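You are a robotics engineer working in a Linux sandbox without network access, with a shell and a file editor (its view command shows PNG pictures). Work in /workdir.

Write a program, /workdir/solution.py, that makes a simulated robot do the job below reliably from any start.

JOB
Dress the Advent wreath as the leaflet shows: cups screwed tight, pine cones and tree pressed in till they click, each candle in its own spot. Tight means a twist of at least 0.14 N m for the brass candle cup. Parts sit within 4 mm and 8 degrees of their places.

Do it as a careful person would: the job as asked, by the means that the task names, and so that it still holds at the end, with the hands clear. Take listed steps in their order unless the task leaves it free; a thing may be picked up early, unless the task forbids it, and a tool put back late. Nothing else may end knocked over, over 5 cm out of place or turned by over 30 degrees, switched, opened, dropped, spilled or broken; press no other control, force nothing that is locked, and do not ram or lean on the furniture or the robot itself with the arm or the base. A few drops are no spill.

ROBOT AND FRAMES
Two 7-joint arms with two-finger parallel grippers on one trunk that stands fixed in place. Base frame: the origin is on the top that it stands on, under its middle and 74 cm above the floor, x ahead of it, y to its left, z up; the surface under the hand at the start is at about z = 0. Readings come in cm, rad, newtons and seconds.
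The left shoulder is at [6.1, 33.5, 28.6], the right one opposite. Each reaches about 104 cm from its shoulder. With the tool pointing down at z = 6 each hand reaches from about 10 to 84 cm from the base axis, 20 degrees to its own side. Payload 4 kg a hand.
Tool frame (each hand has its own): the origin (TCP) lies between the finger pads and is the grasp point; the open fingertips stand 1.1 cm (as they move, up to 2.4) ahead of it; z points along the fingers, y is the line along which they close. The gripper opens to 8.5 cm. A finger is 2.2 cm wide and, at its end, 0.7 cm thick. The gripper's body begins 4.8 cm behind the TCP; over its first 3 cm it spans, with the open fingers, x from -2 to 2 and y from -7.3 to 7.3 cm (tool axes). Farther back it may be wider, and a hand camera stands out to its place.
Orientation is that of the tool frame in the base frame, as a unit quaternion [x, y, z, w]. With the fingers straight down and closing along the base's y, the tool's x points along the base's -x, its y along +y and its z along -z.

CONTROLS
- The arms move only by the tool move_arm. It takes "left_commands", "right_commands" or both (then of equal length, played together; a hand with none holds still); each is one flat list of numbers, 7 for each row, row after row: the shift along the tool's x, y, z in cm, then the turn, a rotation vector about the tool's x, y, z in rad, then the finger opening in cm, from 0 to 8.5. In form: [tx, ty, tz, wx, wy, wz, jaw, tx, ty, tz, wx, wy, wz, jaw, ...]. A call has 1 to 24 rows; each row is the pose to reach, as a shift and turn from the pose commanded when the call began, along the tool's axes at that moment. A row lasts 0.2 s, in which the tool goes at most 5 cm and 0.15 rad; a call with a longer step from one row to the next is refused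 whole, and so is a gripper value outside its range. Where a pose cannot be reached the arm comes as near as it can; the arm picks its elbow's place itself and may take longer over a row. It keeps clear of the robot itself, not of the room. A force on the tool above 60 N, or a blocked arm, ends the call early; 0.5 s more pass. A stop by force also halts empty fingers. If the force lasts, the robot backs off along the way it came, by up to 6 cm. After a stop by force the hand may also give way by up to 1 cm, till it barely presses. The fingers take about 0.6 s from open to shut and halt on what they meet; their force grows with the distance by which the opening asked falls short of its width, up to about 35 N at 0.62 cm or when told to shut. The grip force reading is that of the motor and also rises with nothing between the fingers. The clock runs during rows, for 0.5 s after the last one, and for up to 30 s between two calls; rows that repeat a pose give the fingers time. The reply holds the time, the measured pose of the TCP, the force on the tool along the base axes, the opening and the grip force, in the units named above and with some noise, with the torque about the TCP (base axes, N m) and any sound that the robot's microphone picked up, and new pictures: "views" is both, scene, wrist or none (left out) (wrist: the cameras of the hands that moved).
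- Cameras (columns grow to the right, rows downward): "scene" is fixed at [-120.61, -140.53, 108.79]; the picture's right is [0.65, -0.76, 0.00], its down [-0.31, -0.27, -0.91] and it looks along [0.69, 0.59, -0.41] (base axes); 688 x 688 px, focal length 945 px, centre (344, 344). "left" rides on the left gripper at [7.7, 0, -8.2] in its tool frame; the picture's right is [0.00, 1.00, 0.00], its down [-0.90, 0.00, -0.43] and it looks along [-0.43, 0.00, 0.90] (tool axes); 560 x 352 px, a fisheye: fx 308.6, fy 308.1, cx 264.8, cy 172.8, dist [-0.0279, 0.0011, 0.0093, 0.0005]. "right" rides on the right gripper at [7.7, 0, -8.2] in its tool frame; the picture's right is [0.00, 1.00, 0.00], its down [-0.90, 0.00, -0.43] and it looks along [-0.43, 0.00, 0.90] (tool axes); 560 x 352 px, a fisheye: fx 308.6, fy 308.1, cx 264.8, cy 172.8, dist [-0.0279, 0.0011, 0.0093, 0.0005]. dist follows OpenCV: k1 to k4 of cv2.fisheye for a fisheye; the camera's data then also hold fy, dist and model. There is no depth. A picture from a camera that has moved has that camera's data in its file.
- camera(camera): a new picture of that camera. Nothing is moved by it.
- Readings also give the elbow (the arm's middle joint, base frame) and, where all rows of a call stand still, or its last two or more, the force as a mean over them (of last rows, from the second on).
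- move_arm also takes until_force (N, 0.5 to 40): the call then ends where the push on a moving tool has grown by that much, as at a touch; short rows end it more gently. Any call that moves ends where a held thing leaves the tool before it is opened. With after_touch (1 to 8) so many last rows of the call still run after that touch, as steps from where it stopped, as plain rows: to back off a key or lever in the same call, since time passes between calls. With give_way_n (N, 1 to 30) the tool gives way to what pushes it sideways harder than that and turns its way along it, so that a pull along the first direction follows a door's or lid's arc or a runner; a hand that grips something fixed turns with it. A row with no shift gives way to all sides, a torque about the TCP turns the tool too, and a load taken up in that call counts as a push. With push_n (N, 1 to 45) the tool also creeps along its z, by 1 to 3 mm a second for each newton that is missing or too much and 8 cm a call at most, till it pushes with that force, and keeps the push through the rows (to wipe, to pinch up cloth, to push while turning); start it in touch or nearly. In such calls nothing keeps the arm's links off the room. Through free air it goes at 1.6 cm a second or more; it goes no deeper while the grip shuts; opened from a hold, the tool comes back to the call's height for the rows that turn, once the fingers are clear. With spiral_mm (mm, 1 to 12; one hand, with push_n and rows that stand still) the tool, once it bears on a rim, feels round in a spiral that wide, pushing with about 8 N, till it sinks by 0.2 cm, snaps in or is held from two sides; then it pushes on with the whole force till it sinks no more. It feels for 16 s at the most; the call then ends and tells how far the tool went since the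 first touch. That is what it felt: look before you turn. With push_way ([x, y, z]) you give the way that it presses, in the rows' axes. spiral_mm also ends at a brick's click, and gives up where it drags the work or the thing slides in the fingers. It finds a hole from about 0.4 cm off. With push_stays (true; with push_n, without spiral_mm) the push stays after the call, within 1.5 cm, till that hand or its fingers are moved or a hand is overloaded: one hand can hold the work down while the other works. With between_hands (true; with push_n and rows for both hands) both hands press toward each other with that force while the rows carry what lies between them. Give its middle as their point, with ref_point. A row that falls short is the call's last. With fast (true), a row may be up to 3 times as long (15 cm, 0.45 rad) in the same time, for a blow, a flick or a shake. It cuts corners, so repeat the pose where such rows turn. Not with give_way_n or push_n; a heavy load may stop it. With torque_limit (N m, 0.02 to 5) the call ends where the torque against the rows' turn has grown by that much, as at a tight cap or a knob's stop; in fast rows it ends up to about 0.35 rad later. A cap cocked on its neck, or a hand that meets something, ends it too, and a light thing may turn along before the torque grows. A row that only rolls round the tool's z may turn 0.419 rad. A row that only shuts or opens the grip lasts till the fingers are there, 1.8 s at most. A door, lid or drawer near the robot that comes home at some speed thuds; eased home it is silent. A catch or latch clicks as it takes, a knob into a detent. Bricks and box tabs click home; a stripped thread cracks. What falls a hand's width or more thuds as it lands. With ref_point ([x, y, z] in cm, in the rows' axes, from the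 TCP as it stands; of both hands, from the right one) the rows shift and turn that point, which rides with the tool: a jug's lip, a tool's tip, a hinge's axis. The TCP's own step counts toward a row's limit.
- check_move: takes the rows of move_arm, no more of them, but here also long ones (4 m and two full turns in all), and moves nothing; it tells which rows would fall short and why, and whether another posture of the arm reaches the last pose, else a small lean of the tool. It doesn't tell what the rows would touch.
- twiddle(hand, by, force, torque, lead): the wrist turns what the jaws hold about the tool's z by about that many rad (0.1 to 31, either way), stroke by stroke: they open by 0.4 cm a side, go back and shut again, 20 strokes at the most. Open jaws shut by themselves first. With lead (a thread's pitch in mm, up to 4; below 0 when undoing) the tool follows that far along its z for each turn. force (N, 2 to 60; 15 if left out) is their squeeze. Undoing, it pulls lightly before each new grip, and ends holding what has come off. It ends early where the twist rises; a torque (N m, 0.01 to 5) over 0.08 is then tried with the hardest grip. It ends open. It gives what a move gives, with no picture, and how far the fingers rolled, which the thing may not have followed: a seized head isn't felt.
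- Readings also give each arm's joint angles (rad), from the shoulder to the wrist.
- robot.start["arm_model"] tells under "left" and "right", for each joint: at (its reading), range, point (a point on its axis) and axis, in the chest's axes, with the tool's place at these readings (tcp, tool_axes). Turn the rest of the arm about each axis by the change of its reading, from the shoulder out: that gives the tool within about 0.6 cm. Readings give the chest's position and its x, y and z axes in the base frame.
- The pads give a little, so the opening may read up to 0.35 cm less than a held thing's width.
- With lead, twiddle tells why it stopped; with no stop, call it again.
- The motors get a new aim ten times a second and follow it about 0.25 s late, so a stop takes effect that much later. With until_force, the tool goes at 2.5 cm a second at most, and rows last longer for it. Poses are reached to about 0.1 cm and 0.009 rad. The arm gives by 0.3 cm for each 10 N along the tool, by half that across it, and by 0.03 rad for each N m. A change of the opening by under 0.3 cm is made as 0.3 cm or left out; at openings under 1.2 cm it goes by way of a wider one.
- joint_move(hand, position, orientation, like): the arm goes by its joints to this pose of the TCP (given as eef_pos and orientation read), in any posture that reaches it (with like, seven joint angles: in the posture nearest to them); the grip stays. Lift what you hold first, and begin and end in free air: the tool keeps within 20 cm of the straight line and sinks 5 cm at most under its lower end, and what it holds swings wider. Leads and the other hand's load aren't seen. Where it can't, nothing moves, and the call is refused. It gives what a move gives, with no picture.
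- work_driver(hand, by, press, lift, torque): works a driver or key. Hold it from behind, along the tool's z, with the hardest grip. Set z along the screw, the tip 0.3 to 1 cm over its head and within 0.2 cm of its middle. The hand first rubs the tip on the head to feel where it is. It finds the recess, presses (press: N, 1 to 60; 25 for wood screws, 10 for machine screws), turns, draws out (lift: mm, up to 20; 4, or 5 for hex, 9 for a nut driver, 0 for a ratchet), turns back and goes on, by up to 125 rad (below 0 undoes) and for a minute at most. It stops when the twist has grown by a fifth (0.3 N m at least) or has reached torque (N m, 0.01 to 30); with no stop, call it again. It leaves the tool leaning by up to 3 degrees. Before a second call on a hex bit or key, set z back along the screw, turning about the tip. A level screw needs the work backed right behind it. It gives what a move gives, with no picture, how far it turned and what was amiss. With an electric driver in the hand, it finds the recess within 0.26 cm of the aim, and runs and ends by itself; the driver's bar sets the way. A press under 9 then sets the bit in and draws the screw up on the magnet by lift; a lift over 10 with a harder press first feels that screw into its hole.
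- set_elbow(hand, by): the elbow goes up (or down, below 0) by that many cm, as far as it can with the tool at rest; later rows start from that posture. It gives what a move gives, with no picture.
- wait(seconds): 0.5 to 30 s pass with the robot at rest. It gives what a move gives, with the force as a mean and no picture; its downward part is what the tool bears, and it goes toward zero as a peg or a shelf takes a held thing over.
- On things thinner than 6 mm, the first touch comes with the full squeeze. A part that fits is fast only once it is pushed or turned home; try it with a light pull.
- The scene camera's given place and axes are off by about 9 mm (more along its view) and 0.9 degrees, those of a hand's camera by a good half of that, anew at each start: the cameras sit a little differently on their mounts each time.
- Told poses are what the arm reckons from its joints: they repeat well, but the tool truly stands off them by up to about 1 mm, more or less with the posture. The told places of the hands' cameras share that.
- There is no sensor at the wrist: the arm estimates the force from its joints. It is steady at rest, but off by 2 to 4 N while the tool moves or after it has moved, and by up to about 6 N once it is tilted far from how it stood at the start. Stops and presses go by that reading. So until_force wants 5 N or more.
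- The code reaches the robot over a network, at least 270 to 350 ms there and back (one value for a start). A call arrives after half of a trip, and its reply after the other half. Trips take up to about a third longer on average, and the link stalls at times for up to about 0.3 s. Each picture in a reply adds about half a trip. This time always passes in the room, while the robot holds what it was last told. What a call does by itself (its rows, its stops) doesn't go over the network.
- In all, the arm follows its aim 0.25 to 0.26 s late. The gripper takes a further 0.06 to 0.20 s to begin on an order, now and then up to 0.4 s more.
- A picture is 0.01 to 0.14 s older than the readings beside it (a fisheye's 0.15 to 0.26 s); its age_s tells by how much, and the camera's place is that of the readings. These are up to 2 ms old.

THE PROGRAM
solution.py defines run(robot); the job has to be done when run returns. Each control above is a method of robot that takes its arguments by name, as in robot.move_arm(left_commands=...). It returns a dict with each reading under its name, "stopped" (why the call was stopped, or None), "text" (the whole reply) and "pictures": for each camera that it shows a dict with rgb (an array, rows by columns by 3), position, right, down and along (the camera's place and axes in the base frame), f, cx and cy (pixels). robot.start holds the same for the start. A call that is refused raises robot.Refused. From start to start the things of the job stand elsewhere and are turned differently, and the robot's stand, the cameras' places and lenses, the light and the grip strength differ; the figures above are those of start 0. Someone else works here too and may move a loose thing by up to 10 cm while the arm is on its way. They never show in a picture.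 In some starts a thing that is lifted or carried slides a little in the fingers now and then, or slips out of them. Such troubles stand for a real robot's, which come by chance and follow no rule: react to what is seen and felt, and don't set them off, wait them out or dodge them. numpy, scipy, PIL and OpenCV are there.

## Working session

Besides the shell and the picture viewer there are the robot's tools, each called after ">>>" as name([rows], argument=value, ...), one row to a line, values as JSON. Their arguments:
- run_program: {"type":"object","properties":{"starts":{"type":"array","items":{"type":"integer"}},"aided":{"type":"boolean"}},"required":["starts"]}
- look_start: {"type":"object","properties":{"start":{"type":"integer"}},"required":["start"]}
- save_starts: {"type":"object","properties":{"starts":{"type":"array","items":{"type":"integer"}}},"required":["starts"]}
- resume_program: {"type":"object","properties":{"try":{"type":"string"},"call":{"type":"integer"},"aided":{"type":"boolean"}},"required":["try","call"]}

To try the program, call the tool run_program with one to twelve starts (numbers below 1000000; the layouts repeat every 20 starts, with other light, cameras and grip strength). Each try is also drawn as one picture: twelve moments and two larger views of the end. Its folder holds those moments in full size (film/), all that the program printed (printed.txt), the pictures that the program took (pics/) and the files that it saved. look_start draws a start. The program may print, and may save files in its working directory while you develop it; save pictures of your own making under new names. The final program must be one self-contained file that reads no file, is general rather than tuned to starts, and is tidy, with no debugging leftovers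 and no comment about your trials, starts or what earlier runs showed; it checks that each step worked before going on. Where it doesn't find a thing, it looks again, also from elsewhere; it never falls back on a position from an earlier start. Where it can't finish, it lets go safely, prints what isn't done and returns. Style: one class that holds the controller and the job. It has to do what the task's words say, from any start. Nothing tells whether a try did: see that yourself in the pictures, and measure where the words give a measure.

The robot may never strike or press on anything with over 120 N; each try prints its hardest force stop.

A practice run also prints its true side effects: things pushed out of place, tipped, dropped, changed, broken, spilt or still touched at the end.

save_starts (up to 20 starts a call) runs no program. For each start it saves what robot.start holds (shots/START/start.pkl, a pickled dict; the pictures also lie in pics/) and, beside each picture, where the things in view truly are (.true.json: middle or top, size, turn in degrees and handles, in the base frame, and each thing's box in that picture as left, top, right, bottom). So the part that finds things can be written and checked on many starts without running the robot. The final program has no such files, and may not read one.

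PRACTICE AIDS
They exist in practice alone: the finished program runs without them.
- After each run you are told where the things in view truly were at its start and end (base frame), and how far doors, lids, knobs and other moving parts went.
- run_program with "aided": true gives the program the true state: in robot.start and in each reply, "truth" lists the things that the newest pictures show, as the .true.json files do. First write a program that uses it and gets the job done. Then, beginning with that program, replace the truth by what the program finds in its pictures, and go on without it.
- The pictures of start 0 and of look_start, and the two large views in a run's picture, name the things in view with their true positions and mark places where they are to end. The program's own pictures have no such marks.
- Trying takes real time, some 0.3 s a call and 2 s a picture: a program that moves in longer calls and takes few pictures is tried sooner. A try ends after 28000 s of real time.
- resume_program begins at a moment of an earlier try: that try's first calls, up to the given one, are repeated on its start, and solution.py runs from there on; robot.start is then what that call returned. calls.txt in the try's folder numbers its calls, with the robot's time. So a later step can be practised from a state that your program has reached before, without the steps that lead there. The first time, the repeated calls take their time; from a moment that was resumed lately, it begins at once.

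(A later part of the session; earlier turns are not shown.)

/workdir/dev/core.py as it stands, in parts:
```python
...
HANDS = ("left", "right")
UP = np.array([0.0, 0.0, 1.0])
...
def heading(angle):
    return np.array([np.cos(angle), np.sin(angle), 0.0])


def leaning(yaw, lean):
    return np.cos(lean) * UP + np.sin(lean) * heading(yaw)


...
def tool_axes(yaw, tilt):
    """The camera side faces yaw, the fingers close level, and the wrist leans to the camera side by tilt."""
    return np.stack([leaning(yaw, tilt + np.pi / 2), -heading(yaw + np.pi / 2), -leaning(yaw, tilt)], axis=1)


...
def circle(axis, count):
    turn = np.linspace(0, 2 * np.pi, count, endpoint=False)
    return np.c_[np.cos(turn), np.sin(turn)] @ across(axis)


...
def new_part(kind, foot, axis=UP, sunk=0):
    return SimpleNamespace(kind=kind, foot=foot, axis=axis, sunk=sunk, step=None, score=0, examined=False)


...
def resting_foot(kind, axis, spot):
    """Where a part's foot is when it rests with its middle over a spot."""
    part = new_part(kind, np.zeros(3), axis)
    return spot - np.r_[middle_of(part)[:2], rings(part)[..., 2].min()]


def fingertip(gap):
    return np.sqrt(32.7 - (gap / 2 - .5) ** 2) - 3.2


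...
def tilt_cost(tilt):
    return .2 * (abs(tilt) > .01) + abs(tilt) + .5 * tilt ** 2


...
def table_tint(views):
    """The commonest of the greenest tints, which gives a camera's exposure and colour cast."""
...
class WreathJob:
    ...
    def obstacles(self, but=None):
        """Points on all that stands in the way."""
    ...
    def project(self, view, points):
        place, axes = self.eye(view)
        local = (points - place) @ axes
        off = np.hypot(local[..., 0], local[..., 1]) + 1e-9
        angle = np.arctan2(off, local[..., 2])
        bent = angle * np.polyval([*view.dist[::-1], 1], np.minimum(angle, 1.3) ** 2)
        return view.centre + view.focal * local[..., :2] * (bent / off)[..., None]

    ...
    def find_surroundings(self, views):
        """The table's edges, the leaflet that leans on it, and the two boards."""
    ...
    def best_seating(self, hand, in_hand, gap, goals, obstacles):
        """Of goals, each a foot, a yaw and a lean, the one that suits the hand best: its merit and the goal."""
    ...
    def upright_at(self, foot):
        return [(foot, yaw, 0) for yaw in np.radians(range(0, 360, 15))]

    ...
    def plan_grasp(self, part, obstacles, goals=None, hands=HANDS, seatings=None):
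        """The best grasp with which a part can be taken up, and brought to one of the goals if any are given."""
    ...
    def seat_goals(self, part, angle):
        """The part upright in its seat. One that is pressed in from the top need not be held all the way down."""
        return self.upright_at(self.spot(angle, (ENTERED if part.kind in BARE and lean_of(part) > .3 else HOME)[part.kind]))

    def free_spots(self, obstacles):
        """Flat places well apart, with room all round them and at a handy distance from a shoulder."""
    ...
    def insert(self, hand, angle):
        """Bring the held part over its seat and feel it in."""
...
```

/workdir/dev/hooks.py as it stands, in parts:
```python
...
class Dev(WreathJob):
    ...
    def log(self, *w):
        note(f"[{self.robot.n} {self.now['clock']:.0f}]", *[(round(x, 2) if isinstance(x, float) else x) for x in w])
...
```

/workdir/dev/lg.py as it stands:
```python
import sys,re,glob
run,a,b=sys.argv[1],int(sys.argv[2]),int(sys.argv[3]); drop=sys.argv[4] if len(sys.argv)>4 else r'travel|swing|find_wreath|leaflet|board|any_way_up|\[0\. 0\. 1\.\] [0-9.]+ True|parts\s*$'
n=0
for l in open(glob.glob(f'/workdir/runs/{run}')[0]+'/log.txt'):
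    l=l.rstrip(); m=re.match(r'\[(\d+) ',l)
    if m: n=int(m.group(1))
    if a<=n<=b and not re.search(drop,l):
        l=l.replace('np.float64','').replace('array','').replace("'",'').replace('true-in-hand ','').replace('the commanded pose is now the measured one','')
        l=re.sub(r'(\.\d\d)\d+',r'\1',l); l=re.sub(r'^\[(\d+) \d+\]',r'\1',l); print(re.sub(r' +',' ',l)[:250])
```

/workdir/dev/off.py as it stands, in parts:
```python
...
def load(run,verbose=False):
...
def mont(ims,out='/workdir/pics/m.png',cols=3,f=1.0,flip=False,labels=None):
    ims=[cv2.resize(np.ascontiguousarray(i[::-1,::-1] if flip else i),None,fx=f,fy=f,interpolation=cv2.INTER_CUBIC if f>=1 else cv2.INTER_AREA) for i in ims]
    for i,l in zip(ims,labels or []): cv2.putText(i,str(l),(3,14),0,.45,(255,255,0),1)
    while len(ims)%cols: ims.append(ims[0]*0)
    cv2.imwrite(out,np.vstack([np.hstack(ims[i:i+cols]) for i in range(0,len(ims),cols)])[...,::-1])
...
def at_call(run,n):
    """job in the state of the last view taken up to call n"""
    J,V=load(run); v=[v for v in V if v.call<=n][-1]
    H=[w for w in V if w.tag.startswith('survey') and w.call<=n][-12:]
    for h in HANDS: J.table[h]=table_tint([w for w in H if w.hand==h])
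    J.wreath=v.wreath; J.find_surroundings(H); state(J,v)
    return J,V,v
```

```bash
cd /workdir && cat > /tmp/a1.py <<'E'
import sys; sys.path.insert(0,'/workdir/dev')
from off import *
J,V,v=at_call('023_start54',484)
print(J.boards)
W=[w for w in V if 470<w.call<=554 and (w.tag.startswith('examine') or w.tag.startswith('locate'))]
for w in W: print(w.call,w.tag,[(t['centre'],t['tilt']) for t in w.truth if t['name']=='pine cone' and t['centre'][1]<-20], [(t['centre'],t['size'],t['yaw']) for t in w.truth if 'second' in t['name']])
ims=[]
for w in W[:6]:
    im=w.rgb.copy()
    for b in J.boards:
        c=[np.r_[b[:2],1.8]+a*14.1*heading(b[2])+s*13.6*heading(b[2]+np.pi/2) for a,s in ((1,1),(1,-1),(-1,-1),(-1,1),(1,1))]
        P=np.vstack([np.linspace(p,q,40) for p,q in zip(c,c[1:])])
        for q in J.project(w,P): cv2.circle(im,tuple(np.round(q).astype(int).tolist()),1,(255,0,255),-1)
    ims.append(im)
mont(ims,cols=3,f=.9)
E
python3 /tmp/a1.py
```

```text
[array([ 38.93, -14.76,   0.26]), array([27.86, 41.42,  0.03])]
474 examine:942 [([43.2, -29.8, 1.5], 100)] [([39.1, -14.8, 1.3], [27.0, 28.0, 2.6], -75.0)]
479 examine:942 [([43.2, -29.8, 1.5], 100)] [([39.1, -14.8, 1.3], [27.0, 28.0, 2.6], -75.0)]
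484 examine:942 [([43.2, -29.8, 1.5], 100)] [([39.1, -14.8, 1.3], [27.0, 28.0, 2.6], -75.0)]
490 locate:955 [([43.2, -29.8, 1.5], 100)] [([39.1, -14.8, 1.3], [27.0, 28.0, 2.6], -75.0)]
492 locate:955 [([43.2, -29.8, 1.5], 100)] [([39.1, -14.8, 1.3], [27.0, 28.0, 2.6], -75.0)]
544 examine:942 [([43.7, -33.2, 1.6], 62)] [([39.1, -14.8, 1.3], [27.0, 28.0, 2.6], -75.0)]
549 examine:942 [([43.7, -33.2, 1.6], 62)] [([39.1, -14.8, 1.3], [27.0, 28.0, 2.6], -75.0)]
554 examine:942 [([43.7, -33.2, 1.6], 62)] [([39.1, -14.8, 1.3], [27.0, 28.0, 2.6], -75.0)]
```

View /workdir/pics/m.png

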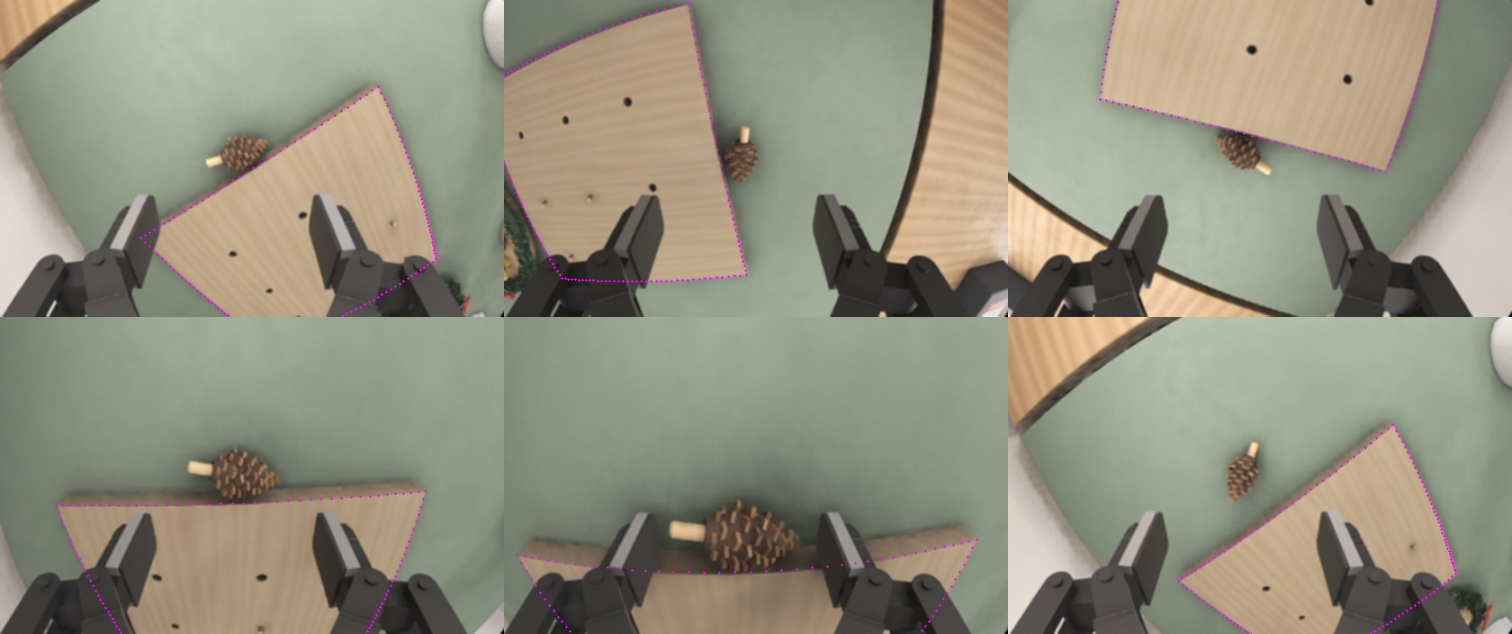

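```bash
cd /workdir && cat > /tmp/a2.py <<'E'
import sys; sys.path.insert(0,'/workdir/dev')
from off import *
for run in sys.argv[1:]:
  L=pickle.load(open(run+'/log.pkl','rb')); last={}
  for w in L['views']:
    for t in w['truth'] or []:
        if 'board' in t['name'] or 'leaflet' in t['name'] or 'fir' in t['name']:
            c=np.array(t['centre']); p=last.get(t['name'])
            if p is not None and np.linalg.norm(c-p[0])>1.5: print(run[-11:],t['name'],p[0],p[2],'->',c,t['yaw'],'calls',p[1],w['call'])
            last[t['name']]=(c,w['call'],t['yaw'])
E
python3 /tmp/a2.py runs/023_* runs/015_* runs/014_* runs/013_* runs/012_*; sed -n 405,430p runs/023_start54/calls.txt | cut -c1-200; grep -A12 "gripped 3.12 at \[ 29.23" runs/023_start54/log.txt | cut -c1-200
```

```text
023_start54 second wreath parts board [ 29.6 -22.1   1.3] -82.0 -> [ 39.1 -14.8   1.3] -75.0 calls 414 441
405 1151.2 s joint_move
406 1152.3 s move_arm
407 1152.7 s camera
408 1157.6 s move_arm
409 1161.4 s joint_move
410 1165.2 s joint_move
411 1167.0 s move_arm
412 1167.3 s camera
413 1171.0 s move_arm
414 1171.4 s camera
415 1172.7 s move_arm
416 1173.8 s move_arm
417 1174.9 s move_arm
418 1176.5 s move_arm
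419 1178.1 s move_arm
420 1179.8 s move_arm
421 1182.0 s joint_move
422 1183.9 s joint_move
423 1185.0 s move_arm
424 1186.5 s move_arm
425 1188.7 s joint_move
426 1191.0 s joint_move
427 1193.8 s joint_move
428 1194.9 s move_arm
429 1196.4 s move_arm
430 1198.3 s joint_move
[418 1176] gripped 3.12 at [ 29.23 -28.59   4.93   0.52   0.13]
[419 1178] travel right [27.62 18.74 12.86  1.57  0.13] height 16.86 score 1.8
[420 1180] swing right [ 37.16 -15.15  18.25]
[421 1182] swing right [36.98  2.18 18.22]
   STOP 422 joint_move stopped (right hand): the held thing left the tool; the commanded pose is now the measured one
[422 1184] DRIFT before 0.02 after 0.14 right [0.88 0.58 0.   1.49 0.05 1.19 0.32]
[422 1184] LOST cone
[422 1184] TROUBLE a part slipped out of the right hand
[423 1185] travel right [ 25.  -46.   33.   -0.6   0. ] height 33.0 score 1.8
[424 1186] swing right [ 41.07 -23.09  34.4 ]
[425 1189] swing right [ 35.33 -37.88  34.41]
[426 1191] DRIFT before 0.01 after 0.22 right [-0.15  0.    0.    1.74  0.01  1.44  0.11]
[426 1191] swing right [ 25. -46.  33.]
```

```bash
cd /workdir && ls runs/023_start54 runs/023_start54/film; cat > solution.py <<'E'
import numpy as np, cv2
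from scipy.spatial.transform import Rotation as R
def run(robot):
    now=robot.start
    def show(tag):
        r=robot.wait(seconds=.5); c=robot.camera(camera='scene'); c2=robot.camera(camera='right')
        print(tag,r['right_eef_pos'],r['right_wrist_force'],r['right_torque'],r['right_finger_gap'],[(t['name'][:6],t['centre'],t['tilt']) for t in (c.get('truth') or [])+(c2.get('truth') or []) if 'second' in t['name'] or t['name']=='pine cone' and t['centre'][1]<-10])
    show('gripped')
    A=R.from_quat(now['right_orientation']).as_matrix()
    for dz,n in ((2.5,3),(3,1),(6.4,2)):
        rows=[[*(A.T@np.array([0,0,dz*(k+1)/n])),0,0,0,0] for k in range(n)]
        r=robot.move_arm(right_commands=np.ravel(rows).tolist()); print(r['stopped'],r.get('heard'))
        show('up')
E
```

```text
runs/023_start54:
calls.txt
film
film.png
log.pkl
log.txt
pics
printed.txt
solution.py

runs/023_start54/film:
00_0s.png
01_45s.png
02_85s.png
03_131s.png
04_190s.png
05_356s.png
06_509s.png
07_804s.png
08_1102s.png
09_1364s.png
10_1603s.png
11_1823s.png
```

>>> resume_program(try="023_start54", call=418, aided=true)

```text
start 54: the program ran to its end; ended at 1191 s after 15 calls; force stops 0; side effects: wreath cone3 is still touched; picture: runs/024_start54/film.png
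truly, at the start (base frame, cm): fir wreath middle [27.3, 11.2, 2.6], turned -90.0 degrees; cream advent candle middle [18.6, 32.8, 6.2], turned -88.0 degrees; green advent candle middle [18.3, 40.2, 5.5], turned -88.0 degrees; pink advent candle middle [26.6, 33.0, 4.7], turned -88.0 degrees; red advent candle middle [43.6, 32.1, 3.8], turned -69.0 degrees; brass candle cup middle [19.1, -15.0, 3.5], turned -82.0 degrees; brass candle cup middle [20.1, -22.4, 3.5], turned -82.0 degrees; brass candle cup middle [27.0, -13.9, 3.5], turned -82.0 degrees; brass candle cup middle [28.1, -21.3, 3.5], turned -82.0 degrees; pine cone middle [35.4, -12.7, 3.2], turned -82.0 degrees; pine cone middle [36.5, -20.1, 3.2], turned -82.0 degrees; pine cone middle [37.5, -27.5, 3.2], turned -82.0 degrees; pine cone middle [29.1, -28.7, 3.2], turned -82.0 degrees; white wooden tree middle [35.0, 37.4, 5.9], turned -88.0 degrees; wreath leaflet middle [56.5, 37.5, 13.3], turned -90.0 degrees; second wreath parts board middle [29.7, -22.1, 1.3], turned -82.0 degrees
truly, at the end (base frame, cm): fir wreath middle [27.3, 11.3, 2.6], turned -90.0 degrees; cream advent candle middle [18.6, 32.8, 6.2], turned -88.0 degrees; green advent candle middle [18.3, 40.2, 5.5], turned -88.0 degrees; pink advent candle middle [26.6, 33.0, 4.7], turned -88.0 degrees; red advent candle middle [43.6, 32.1, 3.8], turned -69.0 degrees; brass candle cup middle [32.9, 6.2, 5.3], turned -36.0 degrees; brass candle cup middle [32.8, 16.4, 5.3], turned -67.0 degrees; brass candle cup middle [22.7, 6.1, 5.3], turned -80.0 degrees; brass candle cup middle [22.6, 16.3, 5.3], turned -50.0 degrees; pine cone middle [27.8, 4.1, 3.8], turned -80.0 degrees; pine cone middle [35.0, 11.3, 3.8], turned -108.0 degrees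; pine cone middle [20.6, 11.2, 3.8], turned -51.0 degrees; pine cone middle [29.2, -28.7, 15.2], turned -76.0 degrees; white wooden tree middle [27.8, 11.3, 6.5], turned -129.0 degrees; second wreath parts board middle [29.2, -23.4, 9.6], turned -81.0 degrees; first wreath parts board middle [27.8, 41.6, 0.9], turned -88.0 degrees
gripped [29.27, -28.68, 4.84] [1.5, -2.7, 0.0] [-0.06, 0.09, 0.14] 3.12 [('pine c', [29.1, -28.8, 3.3], 4), ('second', [29.6, -22.0, 1.3], 0), ('pine c', [29.1, -28.8, 3.3], 4), ('second', [29.6, -22.0, 1.3], 0)]
None None
up [29.27, -28.63, 7.34] [-0.3, 0.2, -5.6] [-0.26, -0.19, 0.13] 3.12 [('pine c', [29.1, -28.7, 5.8], 5), ('second', [29.5, -22.1, 2.9], 6), ('pine c', [29.2, -28.8, 5.8], 5), ('second', [29.5, -22.1, 2.9], 6)]
None None
up [29.28, -28.62, 10.42] [-0.1, -0.8, -6.1] [-0.27, -0.05, 0.07] 3.12 [('pine c', [29.2, -28.7, 8.8], 9), ('second', [29.4, -22.4, 5.1], 12), ('pine c', [29.2, -28.7, 8.8], 9), ('second', [29.4, -22.4, 5.1], 13)]
None None
up [29.28, -28.66, 16.78] [-1.0, -0.9, -6.5] [-0.02, -0.08, 0.13] 3.12 [('pine c', [29.2, -28.7, 15.2], 19), ('second', [29.2, -23.3, 9.7], 28), ('pine c', [29.2, -28.7, 15.2], 19), ('second', [29.2, -23.4, 9.6], 28)]
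```

```bash
cd /workdir; python3 /tmp/a2.py runs/008_* runs/009_* runs/010_* 2>&1 | tail; grep -l -E "LOST|left the tool" runs/0{08,09,10,12,13,23}_*/log.txt; grep -h -B4 -E "left the tool" runs/0{08,09,10,12,13,14,15}_*/log.txt | cut -c1-150 | grep -E "gripped|left the|travel" | cut -c1-120 | head -50; ls runs | awk -F_ '{print $1}' | uniq -c | tr '\n' ' '
```

```text
runs/023_start54/log.txt
[367 1118] travel right [35.13 -9.25  9.99  8.04  0.  ] height 25.98 score 1.8
[374 1130] gripped 3.9 at [35.17 -9.34  3.99  8.04  0.  ]
   STOP 375 move_arm stopped in row 3 (right hand): the held thing left the tool; the commanded pose is now the measured
[145 334] gripped 4.16 at [ 54.01 -38.22   3.32   1.43  -0.26]
[146 337] travel right [ 54.16 -36.79   6.53   1.44   0.79] height 6.53 score 1.8
   STOP 147 move_arm stopped in row 10 (right hand): the held thing left the tool; the commanded pose is now the measure
[250 801] gripped 4.08 at [35.28 -1.1   6.32  7.04  0.  ]
[251 802] travel right [ 50.21 -41.75   7.84   0.4    0.  ] height 12.86 score 1.8
   STOP 252 move_arm stopped in row 5 (right hand): the held thing left the tool; the commanded pose is now the measured
[1359 3465] travel left [59.    5.31  8.83  4.67  0.  ] height 25.95 score 1.8
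[1367 3480] gripped 3.08 at [58.95  5.38  2.83  4.67  0.  ]
   STOP 1368 move_arm stopped in row 3 (left hand): the held thing left the tool; the commanded pose is now the measured
[1430 3632] travel left [59.33  6.67  8.75  4.72  0.  ] height 25.96 score 1.8
[1438 3646] gripped 3.08 at [59.28  6.77  2.75  4.72  0.  ]
   STOP 1439 move_arm stopped in row 3 (left hand): the held thing left the tool; the commanded pose is now the measured
[146 404] gripped 4.0 at [37.14  1.35  5.5   5.99  0.  ]
[147 405] travel left [15.07 -9.72  7.08 -1.56  0.  ] height 13.88 score 1.8
   STOP 148 move_arm stopped in row 4 (left hand): the held thing left the tool; the commanded pose is now the measured 
[330 1088] travel right [30.85 -2.42 12.27  2.66  0.65] height 25.99 score 1.8
[339 1104] gripped 4.59 at [30.33 -1.94  6.27  2.66  0.65]
   STOP 340 move_arm stopped in row 3 (right hand): the held thing left the tool; the commanded pose is now the measured
[380 1240] travel left [31.41 -2.45 12.81  2.64  0.52] height 33.0 score 1.8
[388 1259] gripped 4.28 at [31.44 -2.43  6.81  2.64  0.52]
   STOP 389 move_arm stopped in row 3 (left hand): the held thing left the tool; the commanded pose is now the measured 
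[884 2790] gripped 3.07 at [ 48.72 -28.92   2.88   5.77   0.  ]
[885 2792] travel right [ 54.   -44.82   6.81   4.71   0.11] height 6.81 score 1.8
   STOP 886 move_arm stopped in row 10 (right hand): the held thing left the tool; the commanded pose is now the measure
[444 1390] travel right [25.18  6.1  11.68  1.93  0.52] height 33.0 score 1.8
[450 1403] gripped 3.19 at [25.16  6.37  5.68  1.93  0.52]
   STOP 451 move_arm stopped in row 3 (right hand): the held thing left the tool; the commanded pose is now the measured
[492 1534] travel right [25.21  6.23 11.89  1.86  0.52] height 33.0 score 1.8
[499 1550] gripped 3.05 at [25.28  6.19  5.89  1.86  0.52]
   STOP 500 move_arm stopped in row 3 (right hand): the held thing left the tool; the commanded pose is now the measured
[639 1948] gripped 3.11 at [24.12  6.05  6.17  1.05  0.  ]
[640 1949] travel right [ 39.32 -19.27   9.48   1.8    0.  ] height 13.48 score 1.8
   STOP 641 move_arm stopped in row 4 (right hand): the held thing left the tool; the commanded pose is now the measured
      1 002       1 003       1 004       1 005       1 006       1 007       1 008       4 009      12 010      12 011       4 012       3 013       8 014      10 015       1 019       1 020       1 021       8 022       5 023       1 024 grep: runs/008_*/log.txt: No such file or directory
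grep: runs/009_*/log.txt: No such file or directory
grep: runs/008_*/log.txt: No such file or directory
grep: runs/009_*/log.txt: No such file or directory
```

```bash
cd /workdir && cat > /tmp/c1.py <<'E'
import sys; sys.path.insert(0,'/workdir/dev')
from off import *
for run in sys.argv[1:]:
    J,V=load(run); n=[v.call for v in V if v.held['left'] and v.held['left'][0]=='red' or v.held['right'] and v.held['right'][0]=='red'][0]
    J,V,v=at_call(run,n); allp=J.parts; print(run,J.wreath)
    for angle in (90,180,0,270):
        J.parts=[p for p in allp if p.step!=('cone',angle)]; ob=J.obstacles(); t=time.time()
        out=[]
        # seat tilts feasible per hand
        for hand in HANDS:
            best={}
            for tilt in np.arange(-1.2,1.21,.1):
                ax=tool_axes(0,tilt); 
                ih=(-(3.1*UP+ax@np.array([0,0,1.0-fingertip(3)]))@ax,UP@ax)
                s=J.best_seating(hand,ih,3,J.upright_at(J.spot(angle,1.8)),ob)
                best[round(tilt,1)]=s
            out.append(hand[0]+' '+''.join('.' if s is None else str(int(np.clip((s[0]+tilt_cost(t))*5,0,9))) for t,s in best.items()))
        sp=J.free_spots(ob); seat={}; res=[]
        for spot in sp:
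            r=[]
            for yaw in np.radians(range(0,360,30)):
                p=new_part('cone',resting_foot('cone',leaning(yaw,1.8),spot),leaning(yaw,1.8))
                g=J.plan_grasp(p,ob,J.seat_goals(p,angle),seatings=seat); r.append(g.merit if g else -99)
            res.append(f'{spot[:2]}:{(np.array(r)>-99).sum()}/{max(r):.1f}')
        print(' ',angle,*out,*res,f'{time.time()-t:.0f}s',flush=True)
E
python3 /tmp/c1.py 023_start54 023_start57 023_start44
```

```text
023_start54 [27.58 11.78  3.16]
  90 l .0000000000.1211111111... r ...00000000.0210011000... [ 48. -34.]:2/-3.4 [ 44. -15.]:7/-3.2 [ 41. -38.]:2/-3.6 [43. -7.]:7/-3.2 [ 55. -38.]:2/-3.2 [ 36. -11.]:9/-3.2 28s
  180 l .....000000213111101000.. r .0000000000213100000000.. [ 48. -34.]:3/-2.7 [ 44. -15.]:8/-2.6 [ 41. -38.]:5/-2.7 [43. -7.]:8/-2.6 [ 55. -38.]:2/-3.0 [ 36. -11.]:10/-2.6 30s
  0 l ......................... r ..000000000.02110000110.. [ 48. -34.]:2/-3.2 [ 44. -15.]:6/-2.9 [ 41. -38.]:2/-3.4 [43. -7.]:5/-2.9 [ 55. -38.]:2/-2.9 [ 36. -11.]:8/-3.5 26s
  270 l ......000001.211010111... r .......00112131100....... [ 48. -34.]:0/-99.0 [ 44. -15.]:4/-4.6 [ 41. -38.]:0/-99.0 [43. -7.]:4/-3.6 [ 55. -38.]:1/-5.1 [ 36. -11.]:4/-3.5 27s
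023_start57 [30.6  -3.55  3.15]
  90 l ........000.121111....... r ....0000000.0211000001... [ 49. -29.]:2/-3.4 [ 48. -21.]:4/-3.6 [ 51. -37.]:1/-3.3 [ 48. -51.]:2/-4.4 [ 54. -45.]:1/-3.4 [ 56. -25.]:3/-3.3 18s
  180 l .....000001213111000..... r ..000000001213110000000.. [ 49. -29.]:2/-3.6 [ 48. -21.]:5/-3.8 [ 51. -37.]:1/-3.4 [ 48. -51.]:2/-4.6 [ 54. -45.]:1/-3.6 [ 56. -25.]:3/-3.5 20s
  0 l ...00000000.0000010000... r ....0000000.021001....... [ 49. -29.]:2/-5.2 [ 48. -21.]:5/-5.4 [ 51. -37.]:1/-4.4 [ 48. -51.]:2/-5.5 [ 54. -45.]:1/-4.4 [ 56. -25.]:3/-5.1 19s
  270 l ...0000000131211110011... r ...000000012131111111.... [ 49. -29.]:0/-99.0 [ 48. -21.]:3/-4.1 [ 51. -37.]:1/-3.7 [ 48. -51.]:0/-99.0 [ 54. -45.]:1/-3.9 [ 56. -25.]:1/-4.3 20s
023_start44 [35.18  7.49  3.13]
  90 l .0000000000.1311111111... r .0000000000.0211011111... [ 47. -43.]:4/-3.0 [ 52. -23.]:8/-2.7 [ 50. -14.]:8/-2.8 [ 54. -31.]:7/-2.7 [ 54. -39.]:4/-2.9 [39. 47.]:3/-3.1 19s
  180 l ....00000012121000000.... r ...0000000121321100000... [ 47. -43.]:2/-3.4 [ 52. -23.]:6/-3.1 [ 50. -14.]:5/-3.2 [ 54. -31.]:2/-3.1 [ 54. -39.]:1/-3.3 [39. 47.]:1/-5.2 20s
  0 l ......0.000..0000.000.... r ..000000000.02100000110.. [ 47. -43.]:2/-3.1 [ 52. -23.]:6/-2.8 [ 50. -14.]:5/-2.9 [ 54. -31.]:3/-2.8 [ 54. -39.]:3/-3.0 [39. 47.]:1/-5.2 19s
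  270 l .000000000031211111000... r .......00012131110....... [ 47. -43.]:0/-99.0 [ 52. -23.]:4/-5.9 [ 50. -14.]:5/-5.1 [ 54. -31.]:1/-4.8 [ 54. -39.]:1/-5.9 [39. 47.]:3/-3.7 20s
```

```bash
cd /workdir && cat > /tmp/b1.py <<'E'
import sys; sys.path.insert(0,'/workdir/dev')
from off import *
for run in sys.argv[1:]:
    J,V=load(run); H=[w for w in V if w.tag.startswith('survey')]; out=[]
    for k in range(0,len(H)-11,12):
        W=H[k:k+12]
        if [w.hand for w in W]!=['left']*6+['right']*6: out.append('skip'); break
        for h in HANDS: J.table[h]=table_tint([w for w in W if w.hand==h])
        J.wreath=[v for v in V if v.wreath is not None][-1].wreath; J.find_surroundings(W); out.append(str(np.int32(J.bounds))+str(len(J.boards)))
    print(run,*out,flush=True)
E
grep -h bounds runs/014_start49/log.txt | cut -c1-140; python3 /tmp/b1.py 014_start49 015_start55 015_start58
```

```text
[55 110] leaflet [50.99 32.14  0.01] 0.8018489 bounds (np.float64(73.0), np.float64(-55.0), np.float64(68.0))
[126 333] leaflet [50.98 32.23  0.01] 0.7936378 bounds (np.float64(73.0), np.float64(-55.0), np.float64(68.0))
[179 463] leaflet [51.04 32.29  0.01] 0.7948951 bounds (np.float64(73.0), np.float64(-55.0), np.float64(68.0))
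[218 586] leaflet [51.01 32.18  0.  ] 0.80348176 bounds (np.float64(73.0), np.float64(-55.0), np.float64(68.0))
[257 717] leaflet [50.97 32.31  0.01] 0.790633 bounds (np.float64(73.0), np.float64(-55.0), np.float64(68.0))
[296 845] leaflet [51.03 32.5   0.  ] 0.8003073 bounds (np.float64(73.0), np.float64(-55.0), np.float64(68.0))
[335 966] leaflet [51.   32.19  0.  ] 0.8032527 bounds (np.float64(73.0), np.float64(-55.0), np.float64(68.0))
[373 1087] leaflet [50.97 32.19  0.01] 0.7996023 bounds (np.float64(73.0), np.float64(-55.0), np.float64(68.0))
[412 1220] leaflet [51.04 32.49  0.01] 0.7952428 bounds (np.float64(73.0), np.float64(-55.0), np.float64(68.0))
[452 1342] leaflet [51.01 32.1   0.  ] 0.80417365 bounds (np.float64(73.0), np.float64(-55.0), np.float64(68.0))
[490 1469] leaflet [50.97 32.29  0.01] 0.79746836 bounds (np.float64(73.0), np.float64(-55.0), np.float64(68.0))
[559 1671] leaflet [ 17.77 -25.97   0.05] 0.684915 bounds (np.float64(73.0), np.float64(-55.0), np.float64(29.0))
[600 1797] leaflet [51.   32.18  0.  ] 0.8030707 bounds (np.float64(73.0), np.float64(-55.0), np.float64(68.0))
[642 1886] leaflet [50.97 32.25  0.01] 0.8039953 bounds (np.float64(73.0), np.float64(-55.0), np.float64(68.0))
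[801 2201] leaflet [51.02 32.53  0.01] 0.81352013 bounds (np.float64(73.0), np.float64(-55.0), np.float64(68.0))
[843 2311] leaflet [50.99 32.08  0.01] 0.8103604 bounds (np.float64(73.0), np.float64(-55.0), np.float64(68.0))
014_start49 [ 73 -55  68]2 [ 73 -55  68]2 [ 73 -55  68]2 [ 73 -55  68]2 [ 73 -55  68]2 [ 73 -55  68]2 [ 73 -55  68]2 [ 73 -55  68]2 [ 73 -55  68]2 [ 73 -55  68]2 [ 73 -55  68]2 [ 73 -55  29]2 [ 73 -55  68]2 [ 73 -55  68]2 [ 73 -55  68]2 [ 73 -55  68]2
015_start55 [ 73 -55  68]2 [ 73 -55  68]2 [ 73 -55  68]2 [ 73 -55  68]2 [ 73 -55  68]2 [ 73 -55  68]2 [ 73 -55  68]2 [ 73 -55  68]2 [ 73 -55  68]2 [ 73 -55  68]2 [ 73 -55  68]2
015_start58 [ 73 -55  68]2 [ 73 -55  68]2 [ 73 -55  68]2 [ 73 -55  68]2 [ 73 -55  68]2 [ 74 -55  68]2 [ 73 -55  68]2 [ 73 -55  68]2 [ 74 -55  68]2 [ 73 -55  68]2 [ 73 -55  68]2 [ 73 -55  68]2 [ 73 -55  68]2
```

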